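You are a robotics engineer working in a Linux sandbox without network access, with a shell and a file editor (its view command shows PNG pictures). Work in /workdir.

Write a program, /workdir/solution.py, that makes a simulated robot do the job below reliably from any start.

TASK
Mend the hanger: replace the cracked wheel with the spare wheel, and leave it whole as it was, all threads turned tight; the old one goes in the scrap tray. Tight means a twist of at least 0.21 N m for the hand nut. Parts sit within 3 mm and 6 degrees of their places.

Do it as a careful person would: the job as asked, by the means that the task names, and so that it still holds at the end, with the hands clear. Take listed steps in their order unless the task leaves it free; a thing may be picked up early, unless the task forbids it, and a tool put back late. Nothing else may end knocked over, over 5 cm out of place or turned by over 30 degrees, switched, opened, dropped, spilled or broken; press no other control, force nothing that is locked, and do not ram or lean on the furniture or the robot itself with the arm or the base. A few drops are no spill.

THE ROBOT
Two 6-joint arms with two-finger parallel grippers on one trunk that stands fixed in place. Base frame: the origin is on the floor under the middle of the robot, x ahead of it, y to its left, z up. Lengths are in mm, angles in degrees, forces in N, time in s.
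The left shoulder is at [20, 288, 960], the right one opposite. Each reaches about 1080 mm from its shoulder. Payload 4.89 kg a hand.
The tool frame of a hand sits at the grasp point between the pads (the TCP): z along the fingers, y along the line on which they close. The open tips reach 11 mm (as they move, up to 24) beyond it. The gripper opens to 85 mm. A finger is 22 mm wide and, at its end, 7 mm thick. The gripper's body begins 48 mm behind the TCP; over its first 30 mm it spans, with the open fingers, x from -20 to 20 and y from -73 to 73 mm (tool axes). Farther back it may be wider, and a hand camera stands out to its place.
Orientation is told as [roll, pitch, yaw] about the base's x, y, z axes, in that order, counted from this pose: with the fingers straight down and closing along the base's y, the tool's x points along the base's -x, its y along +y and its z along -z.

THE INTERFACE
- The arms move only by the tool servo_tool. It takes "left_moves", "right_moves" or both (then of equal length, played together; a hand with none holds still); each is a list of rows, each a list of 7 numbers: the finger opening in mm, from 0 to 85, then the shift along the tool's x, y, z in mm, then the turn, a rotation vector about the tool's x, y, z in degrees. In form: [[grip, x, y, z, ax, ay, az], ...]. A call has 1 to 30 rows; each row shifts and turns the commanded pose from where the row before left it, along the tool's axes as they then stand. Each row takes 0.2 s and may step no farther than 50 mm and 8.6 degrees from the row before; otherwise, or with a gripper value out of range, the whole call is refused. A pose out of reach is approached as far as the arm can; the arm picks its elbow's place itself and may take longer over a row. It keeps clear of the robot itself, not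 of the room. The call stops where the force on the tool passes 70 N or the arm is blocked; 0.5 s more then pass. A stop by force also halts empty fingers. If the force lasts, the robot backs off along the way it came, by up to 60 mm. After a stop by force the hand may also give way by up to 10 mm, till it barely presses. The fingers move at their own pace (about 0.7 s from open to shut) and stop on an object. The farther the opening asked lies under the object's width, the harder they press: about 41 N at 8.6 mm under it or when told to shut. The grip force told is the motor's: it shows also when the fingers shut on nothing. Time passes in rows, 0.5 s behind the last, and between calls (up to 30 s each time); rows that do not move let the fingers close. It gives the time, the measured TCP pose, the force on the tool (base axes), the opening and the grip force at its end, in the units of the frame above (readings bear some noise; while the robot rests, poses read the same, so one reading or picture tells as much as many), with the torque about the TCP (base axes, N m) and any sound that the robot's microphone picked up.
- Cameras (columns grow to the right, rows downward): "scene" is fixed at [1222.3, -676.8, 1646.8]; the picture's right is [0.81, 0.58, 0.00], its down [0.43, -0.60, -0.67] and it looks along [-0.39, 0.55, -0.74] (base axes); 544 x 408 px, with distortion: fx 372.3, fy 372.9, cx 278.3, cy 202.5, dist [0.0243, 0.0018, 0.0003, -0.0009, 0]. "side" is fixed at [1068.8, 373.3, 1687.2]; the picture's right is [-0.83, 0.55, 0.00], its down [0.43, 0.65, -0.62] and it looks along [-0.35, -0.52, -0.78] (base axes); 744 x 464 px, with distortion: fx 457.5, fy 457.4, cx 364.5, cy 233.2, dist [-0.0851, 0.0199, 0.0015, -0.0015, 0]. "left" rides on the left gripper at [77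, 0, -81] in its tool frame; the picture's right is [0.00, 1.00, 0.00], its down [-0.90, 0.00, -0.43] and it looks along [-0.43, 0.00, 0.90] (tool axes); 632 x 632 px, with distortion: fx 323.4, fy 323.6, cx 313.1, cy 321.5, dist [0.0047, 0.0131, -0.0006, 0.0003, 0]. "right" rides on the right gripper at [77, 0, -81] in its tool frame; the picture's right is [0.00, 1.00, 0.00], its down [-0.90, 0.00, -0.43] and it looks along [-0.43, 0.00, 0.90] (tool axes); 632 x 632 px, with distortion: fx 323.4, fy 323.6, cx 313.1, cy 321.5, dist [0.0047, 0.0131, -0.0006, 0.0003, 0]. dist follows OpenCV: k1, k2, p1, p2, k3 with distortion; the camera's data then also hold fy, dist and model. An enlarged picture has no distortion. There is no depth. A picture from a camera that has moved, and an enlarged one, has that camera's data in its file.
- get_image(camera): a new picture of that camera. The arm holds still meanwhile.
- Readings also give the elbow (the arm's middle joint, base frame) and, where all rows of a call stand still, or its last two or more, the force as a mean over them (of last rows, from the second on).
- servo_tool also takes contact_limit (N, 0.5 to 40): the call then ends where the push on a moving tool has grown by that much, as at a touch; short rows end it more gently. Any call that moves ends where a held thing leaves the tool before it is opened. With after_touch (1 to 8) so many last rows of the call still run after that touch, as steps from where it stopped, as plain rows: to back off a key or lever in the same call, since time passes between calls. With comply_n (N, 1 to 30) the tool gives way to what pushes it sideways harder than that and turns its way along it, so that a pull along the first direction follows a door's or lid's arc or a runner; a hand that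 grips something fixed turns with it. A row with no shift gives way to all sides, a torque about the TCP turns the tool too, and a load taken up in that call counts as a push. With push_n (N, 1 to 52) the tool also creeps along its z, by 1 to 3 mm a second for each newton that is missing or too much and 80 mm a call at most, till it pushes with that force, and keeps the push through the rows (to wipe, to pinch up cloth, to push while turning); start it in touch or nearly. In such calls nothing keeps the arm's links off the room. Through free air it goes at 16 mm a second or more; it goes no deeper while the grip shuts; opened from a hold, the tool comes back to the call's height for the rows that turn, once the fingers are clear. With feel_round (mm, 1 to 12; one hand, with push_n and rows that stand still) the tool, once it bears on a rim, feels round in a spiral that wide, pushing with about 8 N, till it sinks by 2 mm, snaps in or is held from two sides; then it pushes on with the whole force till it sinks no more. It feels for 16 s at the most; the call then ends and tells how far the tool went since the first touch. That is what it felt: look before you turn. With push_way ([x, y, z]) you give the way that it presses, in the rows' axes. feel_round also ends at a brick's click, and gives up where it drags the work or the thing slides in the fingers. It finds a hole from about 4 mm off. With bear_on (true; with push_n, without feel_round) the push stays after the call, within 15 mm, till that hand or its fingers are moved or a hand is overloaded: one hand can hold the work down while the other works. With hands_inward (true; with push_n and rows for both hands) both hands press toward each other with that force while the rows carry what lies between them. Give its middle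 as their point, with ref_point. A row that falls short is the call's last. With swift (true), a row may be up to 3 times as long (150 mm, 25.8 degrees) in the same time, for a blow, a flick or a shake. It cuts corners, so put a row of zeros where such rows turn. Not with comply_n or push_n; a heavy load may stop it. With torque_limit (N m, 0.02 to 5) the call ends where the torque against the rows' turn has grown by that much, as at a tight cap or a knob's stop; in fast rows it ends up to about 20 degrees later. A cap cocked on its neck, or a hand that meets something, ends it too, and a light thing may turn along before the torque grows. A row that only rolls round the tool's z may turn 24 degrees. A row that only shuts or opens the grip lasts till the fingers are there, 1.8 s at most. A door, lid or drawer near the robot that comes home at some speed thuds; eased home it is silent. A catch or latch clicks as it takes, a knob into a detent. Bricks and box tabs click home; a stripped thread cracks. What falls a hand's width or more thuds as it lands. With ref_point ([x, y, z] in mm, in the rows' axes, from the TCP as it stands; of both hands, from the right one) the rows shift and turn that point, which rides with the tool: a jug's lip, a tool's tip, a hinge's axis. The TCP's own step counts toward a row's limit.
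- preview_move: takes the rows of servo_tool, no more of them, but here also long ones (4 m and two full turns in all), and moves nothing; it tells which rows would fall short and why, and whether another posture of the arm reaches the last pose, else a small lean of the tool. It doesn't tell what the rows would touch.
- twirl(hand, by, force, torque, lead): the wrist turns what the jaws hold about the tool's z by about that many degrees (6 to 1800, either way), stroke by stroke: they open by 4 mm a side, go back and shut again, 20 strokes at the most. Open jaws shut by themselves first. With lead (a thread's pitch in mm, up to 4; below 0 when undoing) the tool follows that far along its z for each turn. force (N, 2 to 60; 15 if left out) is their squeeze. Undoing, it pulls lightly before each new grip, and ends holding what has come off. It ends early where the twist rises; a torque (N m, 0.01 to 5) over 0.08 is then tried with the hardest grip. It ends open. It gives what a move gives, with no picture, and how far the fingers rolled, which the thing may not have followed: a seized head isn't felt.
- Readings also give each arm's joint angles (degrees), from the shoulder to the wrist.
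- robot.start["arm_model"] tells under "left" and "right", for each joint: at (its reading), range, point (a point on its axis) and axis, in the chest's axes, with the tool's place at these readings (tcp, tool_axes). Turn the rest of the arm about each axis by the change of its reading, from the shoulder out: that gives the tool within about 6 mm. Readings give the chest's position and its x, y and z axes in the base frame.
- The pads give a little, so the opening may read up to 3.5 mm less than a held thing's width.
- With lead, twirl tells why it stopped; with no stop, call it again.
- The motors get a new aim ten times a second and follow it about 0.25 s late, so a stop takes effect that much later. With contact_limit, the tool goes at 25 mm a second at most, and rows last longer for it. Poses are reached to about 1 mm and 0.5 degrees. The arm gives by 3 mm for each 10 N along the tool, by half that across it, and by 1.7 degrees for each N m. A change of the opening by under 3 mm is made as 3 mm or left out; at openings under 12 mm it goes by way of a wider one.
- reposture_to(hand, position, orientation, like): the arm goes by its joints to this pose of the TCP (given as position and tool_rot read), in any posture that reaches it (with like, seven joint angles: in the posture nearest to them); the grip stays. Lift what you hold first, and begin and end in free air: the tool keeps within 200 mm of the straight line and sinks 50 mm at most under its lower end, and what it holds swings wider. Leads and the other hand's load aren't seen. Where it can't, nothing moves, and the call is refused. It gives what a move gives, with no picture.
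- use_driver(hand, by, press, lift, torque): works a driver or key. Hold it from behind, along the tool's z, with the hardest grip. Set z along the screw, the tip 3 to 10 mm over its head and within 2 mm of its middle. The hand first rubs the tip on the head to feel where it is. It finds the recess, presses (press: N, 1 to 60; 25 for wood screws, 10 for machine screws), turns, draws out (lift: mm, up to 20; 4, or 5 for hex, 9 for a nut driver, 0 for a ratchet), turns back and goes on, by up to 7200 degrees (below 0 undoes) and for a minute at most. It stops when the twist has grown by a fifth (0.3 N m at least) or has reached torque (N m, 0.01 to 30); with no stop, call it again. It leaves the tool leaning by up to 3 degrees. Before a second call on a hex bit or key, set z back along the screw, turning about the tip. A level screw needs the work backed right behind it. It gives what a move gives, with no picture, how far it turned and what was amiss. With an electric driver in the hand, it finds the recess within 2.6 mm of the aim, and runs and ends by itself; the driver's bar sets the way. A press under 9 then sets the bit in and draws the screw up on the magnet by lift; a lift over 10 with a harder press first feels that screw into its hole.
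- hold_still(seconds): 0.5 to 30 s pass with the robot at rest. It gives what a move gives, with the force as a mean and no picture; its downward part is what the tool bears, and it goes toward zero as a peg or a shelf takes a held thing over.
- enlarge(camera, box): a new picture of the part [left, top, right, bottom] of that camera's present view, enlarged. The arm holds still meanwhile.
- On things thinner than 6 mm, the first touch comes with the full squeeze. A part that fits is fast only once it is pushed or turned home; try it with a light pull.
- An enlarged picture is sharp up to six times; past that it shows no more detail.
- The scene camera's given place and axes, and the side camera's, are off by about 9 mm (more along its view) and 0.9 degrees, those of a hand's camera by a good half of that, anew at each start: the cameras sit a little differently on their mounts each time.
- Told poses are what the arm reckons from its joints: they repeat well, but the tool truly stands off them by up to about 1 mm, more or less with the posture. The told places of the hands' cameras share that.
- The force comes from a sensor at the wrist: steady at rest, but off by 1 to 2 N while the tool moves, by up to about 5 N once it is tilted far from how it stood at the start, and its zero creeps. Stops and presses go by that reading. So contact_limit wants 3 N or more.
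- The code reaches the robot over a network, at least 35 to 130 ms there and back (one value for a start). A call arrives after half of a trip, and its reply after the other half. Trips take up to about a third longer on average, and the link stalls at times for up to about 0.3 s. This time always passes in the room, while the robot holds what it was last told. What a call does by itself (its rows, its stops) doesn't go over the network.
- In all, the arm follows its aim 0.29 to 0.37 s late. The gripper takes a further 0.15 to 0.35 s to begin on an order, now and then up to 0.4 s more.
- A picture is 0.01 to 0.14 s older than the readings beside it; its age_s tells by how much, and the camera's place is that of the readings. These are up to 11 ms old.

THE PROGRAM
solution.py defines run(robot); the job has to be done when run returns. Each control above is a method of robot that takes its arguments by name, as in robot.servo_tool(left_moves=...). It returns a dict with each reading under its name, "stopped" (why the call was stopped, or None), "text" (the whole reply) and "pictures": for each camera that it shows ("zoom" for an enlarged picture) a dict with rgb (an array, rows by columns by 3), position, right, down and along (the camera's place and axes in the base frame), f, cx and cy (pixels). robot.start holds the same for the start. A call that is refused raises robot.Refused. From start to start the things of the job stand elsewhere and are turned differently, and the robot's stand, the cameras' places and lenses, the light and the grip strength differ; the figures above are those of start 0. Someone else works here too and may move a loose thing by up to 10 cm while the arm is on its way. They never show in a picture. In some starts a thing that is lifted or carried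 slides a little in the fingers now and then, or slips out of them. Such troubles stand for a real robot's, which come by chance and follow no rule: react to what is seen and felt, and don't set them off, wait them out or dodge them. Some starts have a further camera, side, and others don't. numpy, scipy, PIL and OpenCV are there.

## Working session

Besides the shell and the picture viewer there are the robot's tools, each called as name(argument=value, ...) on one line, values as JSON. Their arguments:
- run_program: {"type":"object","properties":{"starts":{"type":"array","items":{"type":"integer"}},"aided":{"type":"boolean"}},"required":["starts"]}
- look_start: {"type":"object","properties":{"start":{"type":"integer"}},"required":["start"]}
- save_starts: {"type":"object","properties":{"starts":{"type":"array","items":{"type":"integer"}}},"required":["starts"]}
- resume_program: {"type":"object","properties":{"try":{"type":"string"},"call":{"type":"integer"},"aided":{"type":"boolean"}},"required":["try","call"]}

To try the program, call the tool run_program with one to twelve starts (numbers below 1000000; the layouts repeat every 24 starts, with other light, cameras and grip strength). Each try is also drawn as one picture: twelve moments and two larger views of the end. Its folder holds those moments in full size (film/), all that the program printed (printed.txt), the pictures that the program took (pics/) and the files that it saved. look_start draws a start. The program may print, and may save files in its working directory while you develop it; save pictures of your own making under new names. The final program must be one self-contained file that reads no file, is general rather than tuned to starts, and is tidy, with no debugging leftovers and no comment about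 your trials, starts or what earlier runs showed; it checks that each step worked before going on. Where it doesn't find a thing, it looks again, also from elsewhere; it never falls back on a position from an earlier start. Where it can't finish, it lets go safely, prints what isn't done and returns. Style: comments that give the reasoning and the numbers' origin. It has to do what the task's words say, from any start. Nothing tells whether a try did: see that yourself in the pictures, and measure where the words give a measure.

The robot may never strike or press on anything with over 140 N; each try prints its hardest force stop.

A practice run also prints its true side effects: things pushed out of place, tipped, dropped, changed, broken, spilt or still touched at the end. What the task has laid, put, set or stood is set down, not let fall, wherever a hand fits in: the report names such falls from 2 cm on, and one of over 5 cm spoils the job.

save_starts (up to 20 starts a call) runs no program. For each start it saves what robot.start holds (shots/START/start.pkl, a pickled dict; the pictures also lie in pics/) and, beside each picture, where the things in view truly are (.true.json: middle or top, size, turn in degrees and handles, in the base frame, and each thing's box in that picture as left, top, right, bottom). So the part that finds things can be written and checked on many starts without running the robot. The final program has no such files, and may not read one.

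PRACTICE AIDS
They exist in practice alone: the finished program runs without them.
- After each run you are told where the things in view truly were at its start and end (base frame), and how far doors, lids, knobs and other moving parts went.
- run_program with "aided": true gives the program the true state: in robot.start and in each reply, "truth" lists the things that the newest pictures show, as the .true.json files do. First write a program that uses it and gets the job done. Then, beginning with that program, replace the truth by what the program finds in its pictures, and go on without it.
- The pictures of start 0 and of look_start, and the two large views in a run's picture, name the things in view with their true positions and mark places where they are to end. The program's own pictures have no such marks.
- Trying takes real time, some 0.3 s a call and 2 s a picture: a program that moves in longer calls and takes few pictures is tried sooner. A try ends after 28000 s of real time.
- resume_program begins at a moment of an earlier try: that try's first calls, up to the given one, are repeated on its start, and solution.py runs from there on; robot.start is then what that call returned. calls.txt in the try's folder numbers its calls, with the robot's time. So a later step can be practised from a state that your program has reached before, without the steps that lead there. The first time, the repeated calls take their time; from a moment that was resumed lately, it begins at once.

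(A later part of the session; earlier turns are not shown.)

```bash
cd /workdir; cat build.sh; cat ed.py; cat lg; wc -l src/*; cat src/1_shapes.py
```

```text
#!/bin/bash
# build.sh [final]: join src/ into solution.py
cd /workdir
if [ "$1" = final ]; then cat src/[0-9]_*.py | grep -v '#dev$' > solution.py
else cat src/[0-9]_*.py src/dev.py $1 > solution.py; fi
python3 -m py_compile solution.py && wc -l solution.py
S,V,M,B,J=['/workdir/src/'+f+'.py' for f in ('1_shapes','2_vision','3_motion','4_bench','5_job')]
def sub(f,a,b):
    s=open(f).read(); assert s.count(a)>=1,(f,a); open(f,'w').write(s.replace(a,b,1))
def between(f,a,b,new):
    s=open(f).read(); i=s.index(a); j=s.index(b,i) if b else len(s); open(f,'w').write(s[:i]+new+s[j:])
#!/bin/bash
grep -v -e twist -e ' text ' -e candidate -e '^[0-9.]* \[(' -e 'cal view' -e blue -e ' leaflet' -e 'as much as was asked' runs/$1/log.txt | sed -e 's/stopped in row/row/; s/np.float64//g' | tr -d "'," | cut -c1-${2:-170}
   10 src/0_head.py
  284 src/1_shapes.py
  298 src/2_vision.py
  177 src/3_motion.py
  232 src/4_bench.py
  686 src/5_job.py
   23 src/dev.py
 1710 total
import math
from contextlib import suppress
from dataclasses import dataclass

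import cv2
import numpy as np
from scipy import ndimage
from scipy.spatial import cKDTree
from scipy.spatial.transform import Rotation

UP = np.array([0.0, 0.0, 1.0])


# ---------------------------------------------------------------- geometry

def turn(vector):
    """Rotation matrix of a rotation vector in degrees."""
    return Rotation.from_rotvec(np.array(vector, float), degrees=True).as_matrix()


def bearing(vector):
    return math.degrees(math.atan2(vector[1], vector[0]))


def wrap(angle, period=360.0):
    return (angle + period / 2) % period - period / 2


def norm(vectors):
    return np.linalg.norm(vectors, axis=-1)


def unit(vector):
    return vector / (norm(vector) + 1e-9)


class Pose:
    """A place p and axes R (as columns). Calling it maps own points to the parent frame."""

    def __init__(self, p=(0, 0, 0), R=None):
        self.p = np.array(p, float)
        self.R = np.eye(3) if R is None else R

    def __call__(self, points):
        return np.asarray(points, float) @ self.R.T + self.p

    def __mul__(self, other):
        return Pose(self(other.p), self.R @ other.R)

    def inverse(self):
        return Pose(-self.p @ self.R, self.R.T)

    def moved(self, shift):
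        return Pose(self.p + shift, self.R)

    def at_height(self, z):
        return Pose([self.p[0], self.p[1], z], self.R)

    def near(self, other):
        """Within 6 mm and 6 degrees: close enough for a plan made for the other to hold."""
        return norm(self.p - other.p) < 6 and np.abs(self.R - other.R).max() < 0.1

    @property
    def yaw(self):
        return bearing(self.R[:, 0])

    @property
    def tilt(self):
        return math.degrees(math.acos(np.clip(self.R[2, 2], -1, 1)))


def flat(p, yaw=0.0):
    return Pose(p, turn([0, 0, yaw]))


def raised(points, z):
    return np.c_[points, np.full(len(points), z)]


class Prism:
    """A convex, anticlockwise polygon drawn out from z0 to z1: all shapes are made of these."""

    def __init__(self, corners, z0, z1, colour=None):
        self.corners, self.z0, self.z1 = np.array(corners, float), z0, z1
        self.colour = colour        # without one it shows no outline of its own
        self.vertices = np.r_[raised(self.corners, z0), raised(self.corners, z1)]
        sides = np.roll(self.corners, -1, 0) - self.corners
        self.along = raised(sides / norm(sides)[:, None], 0)
        counts = np.ceil(norm(sides) / 3).astype(int)
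        self.rim_side = np.repeat(np.arange(len(sides)), counts)
        share = np.concatenate([(np.arange(n) + 0.5) / n for n in counts])
        self.rim = self.corners[self.rim_side] + share[:, None] * sides[self.rim_side]
        walls = np.cross(self.along, UP)
        self.planes = np.r_[walls, [UP, -UP]]
        self.levels = np.r_[(walls[:, :2] * self.corners).sum(1), z1, -z0]

    def outline(self, eye):
        """Points and tangents of the edges between faces turned to and from the eye."""
        *facing, top_seen, foot_seen = self.planes @ eye > self.levels
        facing, points, tangents = np.array(facing), [], []
        # The low walls of steel plates have the wood's colour, so only their faces show.
        if self.colour == "steel" and self.z1 - self.z0 < 10 and top_seen != foot_seen:
            facing[:] = False
        for z, seen in ((self.z1, top_seen), (self.z0, foot_seen)):
            keep = facing[self.rim_side] != seen
            points.append(raised(self.rim[keep], z))
            tangents.append(self.along[self.rim_side[keep]])
        corners = self.corners[facing != np.roll(facing, 1)]
        for z in np.arange(self.z0 + 1.5, self.z1, 3.0):
            points.append(raised(corners, z))
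            tangents.append(np.tile(UP, (len(corners), 1)))
        return np.concatenate(points), np.concatenate(tangents)

    def hides(self, points, eye, grow):
        """Which sight lines from the points to the eye pass through the grown prism."""
        outside = points @ self.planes.T - self.levels - grow
        rate = (eye - points) @ self.planes.T + 1e-9
        crossing = -outside / rate
        enters = np.where(rate < 0, crossing, 0).max(1).clip(0, None)
        leaves = np.where(rate > 0, crossing, 1).min(1)
        return enters < leaves

    def gap(self, points):
        """How far points lie outside (exact before a face, a little short at a corner)."""
        return (points @ self.planes.T - self.levels).max(1)


def disc(diameter, z0, z1, colour=None, x=0.0):
    count = 48 if diameter > 15 else 24
    angles = np.arange(count) * 2 * math.pi / count
    radius = diameter / 2 / math.cos(math.pi / count)
    return Prism(np.c_[x + radius * np.cos(angles), radius * np.sin(angles)], z0, z1, colour)


def box(x0, x1, y0, y1, z0, z1, colour=None):
    y0, y1 = sorted((y0, y1))
    return Prism([(x0, y0), (x1, y0), (x1, y1), (x0, y1)], z0, z1, colour)


def rounded_square(width, radius):
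    quarter = np.radians([0, 30, 60, 90])
    corner = (width / 2 - radius) * (1 + 1j) + radius * np.exp(1j * quarter)
    corners = np.concatenate([corner * 1j ** k for k in range(4)])
    return np.c_[corners.real, corners.imag]


@dataclass(eq=False)
class Kind:
    """A sort of thing. Its origin is the middle of its foot, z up."""
    name: str
    solids: list
    period: float = 0.0         # the turn after which it looks the same; 0 if it is round
    height: float = 0.0
    width: float = 0.0          # between the pads
    waist: float = 0.0          # height of the middle of what the pads press on
    hold: float = 0.0           # height of the finger tips over its foot in a grip
    seat: float = 0.0           # height of its foot over the bench when it is mounted
    tilts: tuple = (0,)         # the different ways in which it can come to rest

    @property
    def radius(self):
        return max(norm(solid.corners).max() for solid in self.solids)


def wheel_kind(name, colour):
    solids = [disc(58, 0.5, 3, colour), disc(46, 3, 15), disc(58, 15, 17.5, colour)]
    return Kind(name, solids, height=18, width=58, waist=9, hold=1.8, seat=8, tilts=(0, 90))


# Sizes in mm, measured on the parts. The discs end where their chamfers begin, because
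# that is where their outlines lie when seen from above. In a grip the finger tips stay
# nearly 2 mm over whatever the part rests on.
STUDS = (-45.0, 45.0)           # along the frame's x; its stem points along its -y
PITCH = 1.25                    # of their M8 thread
FREE = 6 * 360.0                # a free nut rests on its stud six turns over its seat
WHEEL = wheel_kind("spare wheel", "white")
CRACKED = wheel_kind("cracked wheel", "brown")
BUSH = Kind("bush", [disc(18, 1, 18.5, "bronze"), disc(30, 18.5, 25.5, "bronze")],
            height=26, width=30, waist=22, hold=19.6, seat=8, tilts=(0, 71, 180))
COLLAR = Kind("collar", [disc(22, 0.5, 8.5, "black")],
              height=9, width=22, waist=4.5, hold=1.8, seat=34, tilts=(0, 90))
PLATE = Kind("side plate", [box(-64, 64, -15, 15, 0.3, 7.8, "steel")], period=180,
             height=8, width=30, waist=4, hold=1.5, seat=43)
NUT = Kind("hand nut", [disc(16, 0, 5.6, "black"), disc(30.2, 5.6, 16.4, "black")],
           height=17, width=30, waist=11, hold=4, seat=51, tilts=(0, 38, 90, 180))
FRAME = Kind("hanger", [
    Prism([(-72, 18), (-72, -18), (-24, -30), (24, -30), (72, -18), (72, 18)], 0, 4.8, "steel"),
    Prism([(-24.07, -29), (-20, -85), (20, -85), (24.07, -29)], 0, 4.8, "steel"),
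    *(disc(10, 9, 49.5, "steel", x) for x in STUDS),
    *(disc(8, 49.5, 63.7, "steel", x) for x in STUDS)], period=360, height=65)
FRAME_THICKNESS = 5.0
TRAY = Kind("scrap tray", [Prism(rounded_square(102.5, 8), 1.5, 27.5, "red")],
            period=90, height=28)
TRAY_FLOOR = 4.0


def assembled(parts):
    """The frame and those of the parts that are on it, as one shape."""
    solids = [Prism(solid.corners + [part.stud, 0], solid.z0 + part.seat, solid.z1 + part.seat,
                    solid.colour)
              for part in parts if part.stud is not None for solid in part.kind.solids]
    return Kind(FRAME.name, FRAME.solids + solids, FRAME.period, FRAME.height)


@dataclass(eq=False)
class Body:
    kind: Kind
    pose: Pose = None
    stud: float = None          # where along the frame's x it is mounted, if it is
    undone: float = 0.0         # the degrees by which a nut is turned off its seat

    def at(self, pose):
        return Body(self.kind, pose, undone=self.undone)

    def outline(self, eye):
        """Own points and tangents of the edges seen from the eye, and whose solid each is."""
        eye = self.pose.inverse()(eye)
        pieces = [solid.outline(eye) for solid in self.kind.solids]
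        points, tangents = (np.concatenate(column) for column in zip(*pieces))
        owners = np.repeat(np.arange(len(pieces)), [len(piece[0]) for piece in pieces])
        for k, solid in enumerate(self.kind.solids):
            covered = (solid.gap(points) < 0.05) | solid.hides(points, eye, -0.15)
            keep = np.where(owners == k, solid.colour is not None, ~covered)
            points, tangents, owners = points[keep], tangents[keep], owners[keep]
        return points, tangents, owners

    def hides(self, points, eye):
        inward = self.pose.inverse()
        points, eye = inward(points), inward(eye)
        return np.any([solid.hides(points, eye, 1.0) for solid in self.kind.solids], 0)

    def gap(self, points):
        points = self.pose.inverse()(points)
        return np.min([solid.gap(points) for solid in self.kind.solids], 0)

    def surface(self):
        """Points round the upper edges and down the sides: what a hand could meet."""
        return self.pose(np.concatenate([raised(solid.rim[::2], z) for solid in self.kind.solids
                                         for z in np.arange(solid.z1, solid.z0, -20)]))

    @property
    def seat(self):
        return self.kind.seat + np.clip(self.undone, 0, FREE) / 360 * PITCH

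    @property
    def vertices(self):
        return self.pose(np.concatenate([solid.vertices for solid in self.kind.solids]))

    @property
    def lowest(self):
        return self.vertices[:, 2].min()

    @property
    def middle(self):
        return self.pose([0, 0, self.kind.height / 2])


def lying(kind, tilt):
    """The pose of a thing that rests on the origin, tipped toward x."""
    body = Body(kind, Pose(R=turn([0, tilt, 0])))
    return body.pose.moved([-body.middle[0], 0, -body.lowest]) if tilt else body.pose


def tip_reach(opening):
    """How far the finger tips stand beyond the TCP: they swing forward as they close."""
    return float(np.interp(opening, [0, 22, 30, 40, 58, 70, 85],
                           [23.8, 23.8, 23.2, 22.1, 19.1, 15.9, 10.8]))


def hand_kind(opening):
    """The gripper's body, pads, fingers and knuckles in the tool frame."""
    half, tip = opening / 2, tip_reach(opening)
    solids = [box(-20, 20, -span, span, back, front) for span, back, front in
              ((63 + 0.12 * opening, -80, -56), (52 + 0.25 * opening, -56, -42))]
    for side in (-1, 1):
        solids += [box(-11, 11, side * half, side * (half + 7.5), tip - 38, tip),
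                   box(-8, 8, side * (half + 7), side * (half + 14.5), tip - 42, tip - 8),
                   box(-20, 20, side * (half + 1), side * (half + 32), -50, tip - 41)]
    return Kind("hand", solids)


WRIST = Kind("wrist and camera", [disc(84, -290, -78), box(40, 102, -22, 22, -125, -74)])
```

```bash
cd /workdir; cat src/3_motion.py
```

```text
# ---------------------------------------------------------------- moving

FINGERS_DOWN = np.diag([-1.0, 1.0, -1.0])
SHOULDER = np.array([60.0, -420.0, 960.0])      # where the right arm's first axes meet
ARM_RADIUS = 48.0       # wrist and forearm are 80 thick; the rest allows for doubt
YAWS = (-175, 40)       # within these the camera stays on the robot's side or on the left


class Mishap(Exception):
    """A step went wrong. It may be tried again."""


class Failure(Exception):
    """The job can't be finished."""


def hand_axes(yaw, pitch=0.0, roll=0.0):
    return Rotation.from_euler("xyz", [roll, pitch, yaw], degrees=True).as_matrix() @ FINGERS_DOWN


def hand_angles(pose):
    """Yaw, pitch and roll, with the yaw's jump put where the hand never turns."""
    roll, pitch, yaw = Rotation.from_matrix(pose.R @ FINGERS_DOWN).as_euler("xyz", degrees=True)
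    return np.array([wrap(yaw + 60) - 60, pitch, roll])


def arm_points(side, pose):
    """For a hand pose: the wrist's middle, the wrist's next joint, the forearm's end, the
    elbow and the shoulder.

    From the arm's model: the wrist's middle is 242 behind the TCP and 100 from the next joint.
    Upper arm (425) and forearm (392) work in an upright plane 134 beside these two.
    """
    mirror = np.array([1, 1 if side == "right" else -1, 1])
    along = pose.R[:, 2] * mirror
    wrist = pose.p * mirror - 242 * along - SHOULDER
    swing = math.atan2(wrist[1], wrist[0]) - math.asin(min(134 / norm(wrist[:2]), 1))
    aside = np.array([-math.sin(swing), math.cos(swing), 0])
    joint = wrist - 100 * unit(np.cross(along, aside))
    end = joint - 134 * aside
    bend = np.clip((425 ** 2 + end @ end - 392 ** 2) / (2 * 425 * norm(end)), -1, 1)
    elbow = 425 * turn(-aside * math.degrees(math.acos(bend))) @ unit(end)
    return (np.array([wrist, joint, end, elbow, 0 * UP]) + SHOULDER) * mirror


def spare_reach(side, pose):
    """By how many mm the arm could stretch farther at a pose; below 0 it can't take it."""
    wrist, joint, end, _, shoulder = arm_points(side, pose)
    at_stop = unit(wrist - joint) @ pose.R[:, 0] > math.cos(math.radians(10))   # of the last joint
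    if at_stop or not YAWS[0] <= hand_angles(pose)[0] <= YAWS[1]:
        return -1.0
    return 425 + 392 - norm(end - shoulder)


def arm_axis(side, pose):
    """Points along the middle of wrist and forearm, and in the cap where they meet."""
    wrist, joint, end, elbow, _ = arm_points(side, pose)
    return np.concatenate([np.linspace(wrist, joint, 5), np.linspace(end, elbow, 20),
                           np.linspace(joint, end + 25 * unit(end - joint), 9)])


def way(start, goal, step):
    """Poses along the straight line, each within the 8.6 degrees that a row may turn."""
    first, last = hand_angles(start), hand_angles(goal)
    count = math.ceil(max(1, norm(goal.p - start.p) / step, abs(last - first).sum() / 8.4))
    return [Pose(start.p + share * (goal.p - start.p), hand_axes(*first + share * (last - first)))
            for share in np.linspace(0, 1, count + 1)]


def drawn_in(pose):
    """The pose, pulled toward the right shoulder as far as the arm's length demands."""
    inward = (SHOULDER - pose.p) * [1, 1, 0]
    nearer = (pose.moved(inward * pull / norm(inward)) for pull in range(0, 200, 3))
    return next((one for one in nearer if spare_reach("right", one) > 4), pose)


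class Hand:
    def __init__(self, robot, side, readings):
        self.robot, self.side, self.readings = robot, side, readings
        self.opening = min(self.read("width"), 85.0)

    def read(self, name):
        return self.readings[f"{self.side}_{name}"]

    @property
    def pose(self):
        return Pose(self.read("position"), hand_axes(*self.read("tool_rot")[::-1]))

    @property
    def yaw(self):
        return hand_angles(self.pose)[0]

    def call(self, control, **arguments):
        try:
            reply = getattr(self.robot, control)(**arguments)
        except self.robot.Refused as refusal:
            raise Mishap(f"a call was refused ({refusal})") from refusal
        self.readings.update(reply)
        odd = [l for l in reply["text"].split("\n") if not l.startswith(("t:", "left_", "right_", "chest", "stopped", "picture", "right joints allow", "left joints allow", "truth", "head pan", "hardest", "stops so"))]  #dev
        if odd and control == "servo_tool": note("   text", odd)  #dev
        if reply.get("stopped"): note("   stop", self.side, self.read("position"), self.read("force"), self.read("torque"), reply["stopped"][:150])  #dev
        return reply

    def row(self, shift=(0, 0, 0), spin=(0, 0, 0)):
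        return [float(value) for value in (self.opening, *shift, *spin)]

    def run(self, rows, **limits):
        """Play rows. Tells whether one of the given limits ended them; other stops are mishaps."""
        for k in range(0, len(rows), 30):
            moves = {f"{self.side}_moves": rows[k:k + 30]}
            stopped = self.call("servo_tool", **moves, **limits)["stopped"]
            if stopped and (not limits or "left the tool" in stopped):
                raise Mishap(stopped)
            if stopped:
                return True
        return False

    def move(self, goal, step=40.0, **limits):
        return self.follow(way(self.pose, goal, step), **limits)

    def follow(self, poses, **limits):
        steps = [one.inverse() * other for one, other in zip(poses, poses[1:])]
        return self.run([self.row(one.p, Rotation.from_matrix(one.R).as_rotvec(degrees=True))
                         for one in steps], **limits)

    def settle(self, goal):
        """A move ends about 1 mm off; correcting it by the readings leaves about 0.3."""
        for _ in range(4):
            miss = goal.inverse() * self.pose
            if norm(miss.p[:2]) < 0.3 and Rotation.from_matrix(miss.R).magnitude() < 0.007:
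                return
            self.move(goal)

    def set_opening(self, opening):
        self.opening = opening
        self.run([self.row(), self.row()])

    def rest(self):
        """Force and torque as means at rest, where they are steady."""
        self.call("hold_still", seconds=0.5)
        return np.array(self.read("force")), np.array(self.read("torque"))

    def holds(self, kind):
        """The pads give up to 3.5 mm; on nothing the fingers would stand 10 mm narrower."""
        return -4.5 < self.read("width") - kind.width < 2.5

    def roll_rows(self, angle, rate, pitch=0.0):
        """Rows that turn clockwise (seen from the wrist) and follow a thread of that pitch."""
        count = max(1, math.ceil(abs(angle) / rate))
        return [self.row([0, 0, pitch * angle / 360 / count], [0, 0, angle / count])] * count


class Camera:
    """The camera on a hand."""

    def __init__(self, hand):
        self.hand, self.mount = hand, Mount()
        self.first, self.first_pose = self.picture(), hand.pose

    def view(self, picture):
        return View(picture, self.mount, Body(hand_kind(self.hand.read("width")), self.hand.pose))

    def picture(self):
        side = self.hand.side
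        return self.view(self.hand.call("get_image", camera=side)["pictures"][side])

    def close_up(self, point, radius):
        """An enlarged picture of what lies within a radius of a point."""
        point = (self.first_pose * self.hand.pose.inverse())(point)
        size = self.first.size - 1
        half = np.clip(radius * self.first.scale(point), size.min() / 12, size.min() / 2)
        centre = np.clip(self.first.project(point), half, size - half)
        corners = [int(value) for value in (*centre - half, *centre + half)]
        reply = self.hand.call("enlarge", camera=self.hand.side, box=corners)
        return self.view(reply["pictures"]["zoom"])
```

```bash
cd /workdir; cat src/4_bench.py
```

```text
# ---------------------------------------------------------------- the bench and what is on it

CARRY = 78.0            # a carried part's foot passes 10 mm over the mounted nuts
ASTRIDE = 14.0          # this far open, the left fingers stand beside the stem's 9 mm hole
TOPPLED = 25.0          # tilted by more than this, a bush no longer falls back on its foot
CELL = 3.0              # of the chart


def turned(pose, kind):
    """All poses in which a thing looks as it does in this one, as (cost, pose) pairs."""
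    return [(0, pose * flat([0, 0, 0], yaw)) for yaw in np.arange(0, 360, kind.period or 10)]


def ways_down(spot, kind):
    """How a part may be left on a spot: upright if the grip allows, else so that it tips onto
    its foot, else on its side with its top toward the robot, ready for a second grip."""
    ways = turned(spot, kind)
    for _, pose in [] if kind.period else turned(spot.moved(3 * UP), kind):
        ways += [(10, pose * lying(kind, 12)), (40 + 10 * pose.R[0, 0], pose * lying(kind, 100))]
    return ways


def stances(part):
    """Groups of poses in which a part can be gripped as if it stood upright there."""
    kind, pose = part.kind, part.pose
    if kind.period or pose.tilt < TOPPLED:
        return [turned(pose, kind)]
    waist = pose([0, 0, kind.waist])
    tips = max(part.lowest + 1.3, waist[2] - 9)
    stance = flat(waist, bearing(pose.R[:, 2])).at_height(tips - kind.hold)
    if pose.tilt > 165:
        return [turned(stance, kind)]
    return [[(0, stance * flat([0, 0, 0], yaw))] for yaw in (0, 180)]


def grip_on(kind, pitch):
    """The hand's pose in a part's own axes. A leaning pad meets it near its lowest corner."""
    axes = hand_axes(0, pitch)
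    corner = np.array([-11 * np.sign(pitch), 0, tip_reach(kind.width)])
    on_axis = corner * [min(abs(pitch) / 40, 0.7), 1, 1]
    return Pose(-axes @ on_axis, axes).at_height(kind.hold - (axes @ corner)[2])


def closed_grip(part, hand_pose):
    """The grip once the pads have squared and centred a part. Its x points away from the wrist."""
    seen = hand_pose.inverse() * part.pose
    axis = unit(seen.R[:, 2] * [1, 0, 1])
    across = [0, -math.copysign(1, axis[0]), 0]
    foot = seen([0, 0, part.kind.waist]) * [1, 0, 1] - part.kind.waist * axis
    return Pose(foot, np.column_stack([np.cross(across, axis), across, axis])).inverse()


def clearance(pose, shape, points):
    """The hand's least distance from those points that stand higher than its finger tips."""
    hand = Body(shape, pose)
    points = points[(points[:, 2] > hand.lowest) & (norm(points - pose([0, 0, -100])) < 200)]
    return np.r_[hand.gap(points), Body(WRIST, pose).gap(points), 100].min()


class Bench:
    """What is known to stand where, and where that leaves room for hands and parts."""

    def __init__(self):
        self.level = None
        self.top = Body(Kind("bench", []), Pose())
        self.spare, self.tray = Body(WHEEL), Body(TRAY)
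        self.parts = [Body(PLATE, stud=0.0), Body(CRACKED, stud=STUDS[0]),
                      Body(WHEEL, stud=STUDS[1]), self.spare,
                      *(Body(kind, stud=x) for kind in (BUSH, COLLAR, NUT) for x in STUDS)]
        self.hanger = Body(assembled(self.parts))
        self.leaflet = self.clutter = self.helper = np.empty((0, 3))
        self.grid = self.bare = self.inland = None
        self.blocked = []       # poses in which the hand met something unforeseen

    def part(self, kind, stud=None):
        return next(part for part in self.parts if part.kind is kind and stud in (None, part.stud))

    def placed(self, part):
        """A part as a body of its own, also if it is mounted."""
        if part.stud is None:
            return part.at(part.pose)
        return part.at(self.hanger.pose * Pose([part.stud, 0, part.seat]))

    def mounted(self):
        return [self.placed(part) for part in self.parts if part.stud is not None]

    def mount(self, part, stud):
        """Note that a part now sits on a stud, or with None that it has come off."""
        part.pose, part.stud = self.placed(part).pose, stud
        self.hanger.kind = assembled(self.parts)

    def stud_under(self, part):
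        """On which stud a part sits as it should, if on any. A wheel has to be centred well
        enough for the bush to find its chamfer."""
        pose = self.hanger.pose.inverse() * part.pose
        askew = abs(wrap(pose.yaw, part.kind.period)) if part.kind.period else 0
        if abs(pose.p[2] - part.seat) < 3 and max(pose.tilt, askew) < 6:
            studs = [0.0] if part.kind is PLATE else STUDS
            return next((x for x in studs if norm(pose.p[:2] - [x, 0]) < 2.2), None)
        return None

    def bodies(self, *but):
        return [body for body in (self.hanger, self.tray, *self.parts)
                if body.pose and body.stud is None and body not in but]

    def obstacles(self, but=None):
        hanger = Body(assembled(part for part in self.parts if part is not but), self.hanger.pose)
        bodies = [hanger, *self.bodies(self.hanger, but)]
        return np.concatenate([self.leaflet, self.helper,
                               *(body.surface() for body in bodies if body.pose)])

    def cover(self, bodies):
        """The cells of the chart over which things stand."""
        cells = np.zeros(self.grid.shape[:2], np.uint8)
        for body in bodies:
            for solid in body.kind.solids:
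                corners = (body.pose(solid.vertices) - self.grid[0, 0])[:, 1::-1] / CELL
                cv2.fillConvexPoly(cells, cv2.convexHull(np.int32(corners.round())), 1)
        return cells > 0

    def chart(self, views):
        """Map the bare bench. Whatever else is there counts as clutter of unknown height."""
        self.grid = grid = level_grid(self.hanger.pose.p, 420, CELL)
        bare = np.any([wooden(view.tones(grid)) & view.sees(grid) for view in views], 0)
        known = ndimage.distance_transform_edt(~self.cover(self.bodies())) * CELL < 14
        self.bare = ndimage.median_filter(bare | known, 5)
        # The floor can look like wood, but the bench surely reaches as far as what stands on it.
        feet = np.concatenate([self.leaflet[:1], *(body.vertices for body in self.bodies())])
        inside = np.minimum(grid - feet.min(0), feet.max(0) + [90, 0, 0] - grid)[..., :2]
        self.inland = inside.min(-1)
        strange = grid[::2, ::2][(~self.bare & (inside[..., 0] > 0))[::2, ::2]]
        self.clutter = np.concatenate([strange + height * UP for height in (20, 50, 85)])

    def arm_room(self, side, pose):
        """The gap between the arm and the leaflet, which stands as high as a lowered forearm."""
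        return norm(arm_axis(side, pose)[:, None] - self.leaflet).min(initial=200) - ARM_RADIUS

    def choose(self, side, opening, options, lift, but=None):
        """Of (cost, pose) pairs the best by room and reach, as (score, pose); lift is how far
        the hand has to rise from there."""
        shape, known, best = hand_kind(opening), self.obstacles(but), (-math.inf, None)
        clutter = self.clutter[norm(self.clutter - options[0][1].p) < 170]
        for cost, pose in sorted(options, key=lambda option: option[0]):
            if -cost <= best[0]:
                break
            ends = pose, pose.moved(lift * UP)
            reach = min(spare_reach(side, end) for end in ends)
            if reach < 0 or Body(shape, pose).lowest < self.level + 0.5:
                continue
            room = min(self.arm_room(side, pose), Body(WRIST, pose).lowest - self.level,
                       *(clearance(end, shape, known) for end in ends))
            score = min(room - 10, 0) + 0.4 * min(reach - 15, 0) - cost
            score -= 15 * sum(norm(pose.p - bad.p) < 30 and abs(pose.R[:, 1] @ bad.R[:, 1]) > 0.85
                              for bad in self.blocked)
            if room > 0.5 and score > best[0]:
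                score += 0.25 * min(clearance(pose, shape, clutter) - 10, 0)
                best = max(best, (score, pose), key=lambda option: option[0])
        return best

    def hand_at(self, part, places, grip, opening):
        """The best hand pose, with its score, for a part that is or is to be at one of some
        (cost, place) pairs. Half-way round its range the hand needs the least turning."""
        poses = [(cost, place * grip) for cost, place in places]
        options = [(cost + abs(hand_angles(pose)[0] + 50) / 60 + (180 - pose.tilt) / 8, pose)
                   for cost, pose in poses]
        return self.choose("right", opening, options, self.level + CARRY - places[0][1].p[2], part)

    def on_nut(self, nut):
        """Where the TCP belongs to grip a nut that is on its stud."""
        return self.placed(nut).pose(grip_on(NUT, 0).p)

    def swing(self, nut):
        """The widest range of yaws through which the hand can turn on a nut."""
        shape, known = hand_kind(NUT.width + 10), self.obstacles(nut)
        yaws = np.arange(YAWS[0], YAWS[1], 4)
        free = [spare_reach("right", pose.moved(16 * UP)) > 0 and
                min(clearance(pose.moved(z * UP), shape, known) for z in (0, 27)) > 5
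                for pose in (Pose(self.on_nut(nut), hand_axes(yaw)) for yaw in yaws)]
        runs = [yaws[run] for run in ndimage.find_objects(ndimage.label(free)[0])]
        widest = max(runs, key=len, default=[])
        if len(widest) < 8:
            raise Mishap("there is no room to turn a nut")
        return widest[0], widest[-1]

    def stem_hold(self):
        """The left hand's pose on the frame's stem: leaning back toward its own shoulder, so
        that both arms have room."""
        stem, options = self.hanger.pose([0, -70, FRAME_THICKNESS]), []
        ahead = bearing(stem - SHOULDER * [1, -1, 1])
        studs = cKDTree([self.hanger.pose([x, 0, 0])[:2] for x in STUDS])
        for extra in range(-20, 31, 5):
            for pitch in (-30, -35):
                axes = hand_axes(ahead + extra, pitch)
                pose = Pose(stem - axes @ [11, 0, tip_reach(ASTRIDE)], axes)
                apart = studs.query(pose([[-20, -65, -70], [-20, 65, -70]])[:, :2])[0].min()
                options.append((abs(extra) / 10 - min(apart, 85) / 2, pose))
        pose = self.choose("left", ASTRIDE, options, 15)[1]
        if pose is None:
            raise Mishap("the left hand can't get at the frame")
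        return pose

    def free_spot(self, part):
        """A place on the bare bench near the hanger, with room for the fingers all round."""
        kind, bodies, plate = part.kind, self.bodies(part), self.part(PLATE)
        if kind is NUT and plate.stud is not None and self.spare.stud is None:
            bodies.append(plate.at(self.free_spot(plate)))      # it is next and needs most room
        room = ndimage.distance_transform_edt(self.bare & ~self.cover(bodies)) * CELL
        room = np.minimum(room, self.inland + 18) - kind.width / 2
        cost = norm(self.grid - self.hanger.pose.p) / 25
        cost += np.maximum(norm((self.grid - SHOULDER)[..., :2]) - 860, 0)   # an upright hand's reach
        cost += sum(50 * (norm((self.grid - bad.p)[..., :2]) < 70) for bad in self.blocked)
        yaws, scores = range(0, 180, 15) if kind.period else [0], []
        for yaw in yaws:
            along = turn([0, 0, yaw])[:2, 0, None, None] * (kind.radius - kind.width / 2) / CELL
            least = np.min([ndimage.map_coordinates(room, np.indices(room.shape) + share * along,
                                                    order=0) for share in np.linspace(-1, 1, 7)], 0)
            scores.append(np.where(least < 12, -np.inf, np.minimum(least, 30) - cost))
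        scores, best = np.array(scores), (-math.inf, None)
        for _ in range(80):     # the best spots are tried with hand and arm
            k, i, j = np.unravel_index(scores.argmax(), scores.shape)
            if scores[k, i, j] <= best[0] + 1:
                break
            spot = flat(self.grid[i, j], yaws[k])
            ease = self.hand_at(part, turned(spot, kind), grip_on(kind, 0), kind.width + 14)[0]
            best = max(best, (scores[k, i, j] + 2 * ease, spot), key=lambda option: option[0])
            scores[k, max(i - 5, 0):i + 6, max(j - 5, 0):j + 6] = -np.inf
        if best[1] is None:
            raise Mishap(f"there is no room to put the {kind.name} down")
        note("spot", kind.name, round(best[0], 1), best[1].p, best[1].yaw, _)  #dev
        return best[1]
```

```bash
cd /workdir; sed -n 1,350p src/5_job.py
```

```text
# ---------------------------------------------------------------- the job

TIGHT = 0.38            # N m: well over the 0.21 asked for, and within what the pads can turn
SQUEEZE = 10.0          # this far under a part's width the fingers press with all their force
FOUND = 0.6             # share of its outline that lies on edges where a thing really is
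OVERVIEWS = [Pose(p, hand_axes(0, -20))
             for p in ((640, -250, 1230), (660, -80, 1230), (640, 90, 1220))]
HELPER_REST = Pose([430, 400, 1200], hand_axes(-20, -20))


class Job:
    def __init__(self, robot):
        readings = dict(robot.start)
        DEV["r"] = readings  #dev
        self.hand, self.helper = Hand(robot, "right", readings), Hand(robot, "left", readings)
        self.camera = Camera(self.hand)
        self.bench = Bench()
        self.held = None        # the part in the hand
        self.grip = None        # the hand's pose in that part's axes

    # ------------------------------------------------------------ getting about

    def carried(self, pose):
        """The held part as it would be with the hand at a pose."""
        return self.held.at(pose * self.grip.inverse())

    def travel(self, goal):
        """Up, across and down, as low as what stands on the way allows."""
        hand, start = self.hand, self.hand.pose
        shape, known = hand_kind(hand.read("width")), self.bench.obstacles(self.held)

        def room(pose):
            return min(clearance(pose, shape, known), self.bench.arm_room("right", pose),
                       self.carried(pose).gap(known).min() if self.held else math.inf)

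        z, enough = max(start.p[2], goal.p[2]), min(room(start) - 1, room(goal) - 1, 8)
        while min(map(room, way(start.at_height(z), goal.at_height(z), 20))) < enough:
            z += 20
        corners = [drawn_in(pose.at_height(z)) for pose in (start, goal) if z > pose.p[2] + 4]
        for pose in (*corners, goal):
            first, *between, last = way(hand.pose, pose, 25 if self.held else 38)
            hand.follow([first, *map(drawn_in, between), last])
        if norm(hand.pose.p - goal.p) > 8:
            self.bench.blocked.append(goal)
            raise Mishap("the hand didn't get where it was sent")

    def stand_over(self, point, distance, yaw):
        """Point the fingers at a place from a distance, leaning as reach and room demand."""
        options = []
        for lean in range(0, 45, 5):
            for extra in (0, -20, 20, -40, 40):
                axes = turn([0, -lean, 0]) @ hand_axes(yaw + extra)
                options += [(lean / 10 + abs(extra) / 10 + abs(aside) / 15,
                             Pose(point - distance * axes[:, 2] + [0, aside, 0], axes))
                            for aside in (0, 30, -30, 70, -70)]
        pose = self.bench.choose("right", self.hand.opening, options, 0, self.held)[1]
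        if pose is None:
            raise Mishap("a place to look from is out of reach")
        self.travel(pose)

    def touch(self, point):
        """Feel with shut fingers how high the surface at a point truly is."""
        hand = self.hand
        hand.set_opening(0)
        tip = min(([x, 0, tip_reach(0)] for x in (-11, 11)), key=lambda end: hand.pose(end)[2])
        aim = Pose(point - tip_reach(0) * hand.pose.R[:, 2], hand.pose.R)
        hand.move(aim.moved(22 * UP))
        touched = hand.move(aim.moved(-15 * UP), 2, contact_limit=4)
        height = hand.pose(tip)[2]
        hand.move(aim.moved(35 * UP))
        if not touched:
            raise Mishap("the fingers didn't find the hanger where it was seen")
        return height

    # ------------------------------------------------------------ finding things

    def scenery(self, body):
        """All that can hide a body from the camera. The tray is hollow, so it doesn't count."""
        if self.held:
            self.held.pose = self.carried(self.hand.pose).pose
        return self.bench.bodies(body, self.bench.tray)

    def overviews(self):
        views = []
        for pose in OVERVIEWS:
            self.travel(pose)
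            views.append(self.camera.picture())
        return views

    def discover(self, body, views):
        """Search pictures for a thing that stands on the bench."""
        others, best = self.scenery(body), (0.25, None)
        for view in views:
            for score, pose in search(view, body.kind, Pose(self.bench.hanger.pose.p), 450):
                trial = body.at(pose)
                if score > best[0] and all(other.gap(trial.middle[None]) > 4 for other in others):
                    quality = fit([view], trial, others)
                    note("   candidate", body.kind.name, round(score, 2), round(quality, 2), trial.pose.p)  #dev
                    if quality > FOUND - 0.1 and score * quality > best[0]:
                        best = score * quality, trial.pose
        if best[1] is None:
            raise Mishap(f"the {body.kind.name} is nowhere to be seen")
        body.pose = best[1]
        note("found", body.kind.name, best[0], body.pose.p)  #dev

    def locate(self, body, views, half):
        """Search pictures from several places for a thing, however it lies and whatever on.
        Tells whether it was found within half each way of its last place."""
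        bench, kind, small = self.bench, body.kind, body in self.bench.parts
        others = bench.bodies(body, bench.tray, self.held)
        twins = [other.middle for other in others + bench.mounted() if other.kind is kind]
        starts = [Pose([*body.pose.p[:2], bench.level + z]) * lying(kind, tilt)
                  for z in ((0, 25, 50) if small else (0,)) for tilt in kind.tilts]
        hits = [(score, pose, view) for view in views for start in starts
                for score, pose in search(view, kind, start, half)]
        best = 0.3, None
        for score, pose, view in sorted(hits, key=lambda hit: -hit[0])[:36]:
            sight = body.at(pose).middle - view.camera.p
            # One picture leaves the height open: the others settle it.
            for z in (0, 6, -6, 12, -12) if small else (0,):
                trial = body.at(pose.moved(z * sight / sight[2]))
                if score < 0.2 or trial.lowest < bench.level - 3:
                    continue
                quality = fit(views, trial, others, ANY_WAY if small else ON_BENCH)
                gap = min([trial.lowest - bench.level]
                          + [other.gap(trial.vertices).min() for other in others])
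                if small and bench.stud_under(trial) is not None:
                    gap = 0
                # Things neither hover nor sink into each other.
                rank = score ** 0.25 * quality * np.interp(gap, [-5, -1.5, 1.5, 6], [0, 1, 1, 0.7])
                if quality > FOUND and rank > best[0] and all(
                        norm(trial.middle - twin) > 15 for twin in twins):
                    best = rank, trial.pose
                    note("   candidate", round(score, 2), round(quality, 2), round(gap, 1), trial.middle, round(trial.pose.tilt))  #dev
        note("locate", kind.name, best[0], best[1] and (body.at(best[1]).middle.round(1), round(best[1].tilt), truth(body.at(best[1])))); [snap(view, [body.at(best[1])] if best[1] else [], others) for view in views]  #dev
        if best[1] is None:
            return False
        body.pose = best[1]
        if body.pose.tilt < 5:      # no more than the doubt in the fit
            body.pose = flat(body.middle - kind.height / 2 * UP, body.pose.yaw)
            if body.pose.p[2] < bench.level + 2.5:
                body.pose = body.pose.at_height(bench.level)
        return True

    def hunt(self, body):
        """Look for a thing that has been moved or has fallen: nearby, then everywhere, and
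        when it is found once more from close by."""
        def from_around(distance, radius):
            views = []
            for yaw in (10, -65, -140):
                self.stand_over(body.pose.at_height(self.bench.level).p, distance, yaw)
                views.append(self.camera.close_up(body.middle, radius) if radius
                             else self.camera.picture())
            return views

        last = body.pose
        if not self.held:
            self.hand.opening = 85
        for wide in (False, True):
            views = self.overviews() if wide else from_around(210, None)
            if (self.locate(body, views, 330 if wide else 140)
                    and self.locate(body, from_around(140, body.kind.radius + 30), 16)):
                if body in self.bench.parts:
                    self.bench.mount(body, self.bench.stud_under(body))
                return
            body.pose = last
        raise Mishap(f"the {body.kind.name} is nowhere to be seen")

    def confirm(self, body, view=None):
        """Measure where a thing stands, from the hand's present place.

        If it isn't there any more it is looked for, and the answer is False: the hand has to
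        come and measure anew.
        """
        view = view or self.camera.close_up(body.middle, body.kind.radius + 20)
        trial, others = body.at(body.pose), self.scenery(body)
        quality = fit([view], trial, others)
        if quality < FOUND + 0.1:
            again = body.at(search(view, body.kind, body.pose, 16, 1)[0][1])
            better = fit([view], again, others)
            if better > quality + 0.05:
                trial, quality = again, better
        q0 = quality  #dev
        if body is self.bench.hanger:       # its parts have play; the frame has the studs
            frame = Body(FRAME, trial.pose)
            better = fit([view], frame, others + self.bench.mounted(), reaches=(2, 1, 0.6))
            if better > FOUND + 0.15:
                trial, quality = frame, (quality + better) / 2
        note("confirm", body.kind.name, q0, round(2 * quality - q0, 2), trial.pose.p, round(trial.pose.yaw, 1), "moved", trial.pose.p - body.pose.p, truth(body)); snap(view, [body.at(trial.pose)], others)  #dev
        if quality <= FOUND:
            self.hunt(body)
            return False
        body.pose = trial.pose
        return True

    def find_hanger(self):
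        """Find the bench's level and the hanger, and which of its wheels is the cracked one."""
        bench, centre = self.bench, (800, -100)
        self.helper.move(HELPER_REST)
        self.hand.opening = 85
        views = self.overviews()
        bench.level = bench_level(views, centre)
        found = []
        for view in (views[1], views[2], views[0]):
            for score, pose in search(view, bench.hanger.kind, Pose([*centre, bench.level]), 300):
                trial = Body(bench.hanger.kind, pose)
                found.append((score * fit([view], trial, [], UPRIGHT, reaches=(4, 3, 2, 2)), trial.pose))
            score, bench.hanger.pose = max(found, key=lambda one: one[0])
            note("hanger", bench.level, [round(one[0], 2) for one in found], bench.hanger.pose.p)  #dev
            if score > 0.42:
                break
        if score < 0.25:
            raise Mishap("the hanger is nowhere to be seen")
        bench.level = bench.hanger.pose.p[2]
        bench.leaflet = leaflet_points(views, bench.hanger.pose.p)
        return views

    def calibrate(self, overviews):
        """Learn how the camera sits by seeing the hanger from four sides, and touch it for
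        the bench's true level. Returns a picture of its surroundings."""
        bench, hanger, mount = self.bench, self.bench.hanger, self.camera.mount
        views, places = [], []
        across = np.clip(wrap(hanger.pose.yaw + 150, 180) - 60, -150, 15)
        # Turning the hand shows the camera's shift; only stepping aside shows its twist.
        for aside, distance, yaw in (((-25, 45, 0), 200, 0), ((-45, 0, 0), 150, -130),
                                     ((10, 35, 0), 140, -65), ((0, 0, 0), 120, across)):
            self.stand_over(hanger.pose.p + aside, distance, yaw)
            if not views:
                surroundings = self.camera.picture()
            views.append(self.camera.close_up(hanger.middle, 100))
            hanger.pose = search(views[-1], hanger.kind, hanger.pose, 30, 1)[0][1]
            quality = fit(views[-1:], hanger, [], UPRIGHT, reaches=(4, 3, 2, 1, 0.6))
            note("cal view", round(quality, 2), hanger.pose.p, hanger.pose.yaw); snap(views[-1], [hanger])  #dev
            if quality < FOUND:
                raise Mishap("the hanger isn't where it was seen")
            places.append(hanger.pose.p)
        top = PLATE.seat + PLATE.height
        level = self.touch(hanger.pose([0, 0, top])) - top

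        # Each view saw the hanger displaced by the mount's shift, turned as the camera was.
        terms = np.concatenate([np.c_[np.eye(3)[:, :2], -view.camera.R] for view in views])
        solution = np.linalg.lstsq(terms, np.concatenate(places - level * UP), rcond=None)[0]
        hanger.pose = Pose([*solution[:2], level], hanger.pose.R)
        mount.error = mount.error * Pose(solution[2:])
        quality = fit(views, hanger, [], reaches=(5, 4, 3, 2, 1, 0.6), mount=mount)
        note("close only", hanger.pose.yaw)  #dev
        agreeing = [view for view in overviews if fit([view], hanger.at(hanger.pose), []) > FOUND]
        fit(views + agreeing, hanger, [], mount=mount)
        note("calibrated", round(quality, 2), hanger.pose.p, hanger.pose.yaw, mount.error.p, Rotation.from_matrix(mount.error.R).as_rotvec(degrees=True), truth(hanger))  #dev
        if quality < FOUND:
            mount.error = Pose()
            raise Mishap("the pictures of the hanger disagree")
        bench.level = level

        # The old wheel is yellowed and has dark cracks: it is the one that reflects less blue.
        def blue(stud):
            face = hanger.pose(raised(disc(46, 0, 1, x=stud).corners, WHEEL.seat + WHEEL.height + 1.5))
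            tones = [view.tones(face[None])[0][view.sees(face, [hanger])] for view in views]
            return np.mean(np.concatenate(tones) @ [1, -1, -1])

        note("blue", [blue(x) for x in STUDS])  #dev
        for kind, stud in zip((CRACKED, WHEEL), sorted(STUDS, key=blue)):
            bench.mount(bench.part(kind), stud)
        return surroundings

    def look_round(self):
        bench = self.bench
        views = self.find_hanger()
        views.append(self.calibrate(views))
        bench.leaflet = leaflet_points(views[:3], bench.hanger.pose.p)
        self.discover(bench.tray, views)
        self.discover(bench.spare, views)
        bench.chart(views)

    # ------------------------------------------------------------ taking and putting

    def above(self, pose, part):
        """A hand pose raised so far that a part held there is at carrying height."""
        return pose.moved((self.bench.level + CARRY - part.lowest) * UP)

    def plan_grip(self, part, goals):
        """The hand's pose on a part and its opening: leaning no more than both ends of the way
        demand, and opened less where things are close."""
        bench, kind, placed = self.bench, part.kind, self.bench.placed(part)
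        if kind is NUT and part.stud is not None:
            yaw = np.clip(self.hand.yaw, *bench.swing(part))
            return Pose(bench.on_nut(part), hand_axes(yaw)), kind.width + 14
        best = -math.inf, None
        for opening in (kind.width + 14, kind.width + 5):
            for pitch in sorted(range(-48, 49, 8), key=abs):
                for places in stances(placed) if -abs(pitch) / 5 > best[0] else []:
                    score, pose = bench.hand_at(part, places, grip_on(kind, pitch), opening)
                    if score > best[0]:
                        grip = closed_grip(placed, pose)
                        score += bench.hand_at(part, goals, grip, kind.width + 6)[0]
                        best = max(best, (score, pose), key=lambda option: option[0])
            if best[1]:
                note("plan", kind.name, round(best[0], 1), hand_angles(best[1]), opening)  #dev
                return best[1], opening
        raise Mishap(f"the hand can't get at the {kind.name}")

    def reach_for(self, part, goals=None):
        """Bring the open fingers round a part, after a look at it from just above."""
        bench, hand = self.bench, self.hand
        for _ in range(4):
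            before = bench.placed(part)
            pose, hand.opening = self.plan_grip(part, goals)
            self.travel(self.above(pose, before))
            if self.confirm(part if part.stud is None else bench.hanger):
                now = bench.placed(part)
                aim = now.pose * before.pose.inverse() * pose
                if not part.kind.period and abs(now.pose.R[2, 2]) > 0.99:   # its yaw means nothing
                    aim = pose.moved(now.middle - before.middle)
                if aim.near(pose):
                    break
        else:
            raise Mishap(f"the {part.kind.name} doesn't stay in one place")
        hand.move(self.above(aim, now))
        if hand.move(aim, 5, contact_limit=6):
            if hand.pose.p[2] > aim.p[2] + 3:
                bench.blocked.append(aim)
                raise Mishap(f"the fingers met something beside the {part.kind.name}")
            aim = aim.at_height(hand.pose.p[2] + 1)     # that is what the part rests on
            hand.move(aim)
        hand.settle(aim)

    def take(self, part, goals):
        bench, hand = self.bench, self.hand
        self.reach_for(part, goals)
        if part.kind is NUT and part.stud is not None:
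            self.unscrew(part)
            grip = grip_on(NUT, 0)
        else:
            hand.set_opening(part.kind.width - SQUEEZE)
            grip = closed_grip(bench.placed(part), hand.pose)
        note("gripped", part.kind.name, hand.read("width"), hand.read("gripper_force"), hand.read("force"))  #dev
        if not hand.holds(part.kind):
            raise Mishap(f"the fingers missed the {part.kind.name}")
        self.held, self.grip = part, grip
        bench.mount(part, None)
        self.raise_held()

    def raise_held(self):
        """Straight up, and slowly: a part that binds on its stud would lift the frame."""
        self.hand.move(self.above(self.hand.pose, self.carried(self.hand.pose)), 6)
        note("   raised", self.hand.read("force"))  #dev
        self.check_held()

    def check_held(self):
        if not self.hand.holds(self.held.kind):
```

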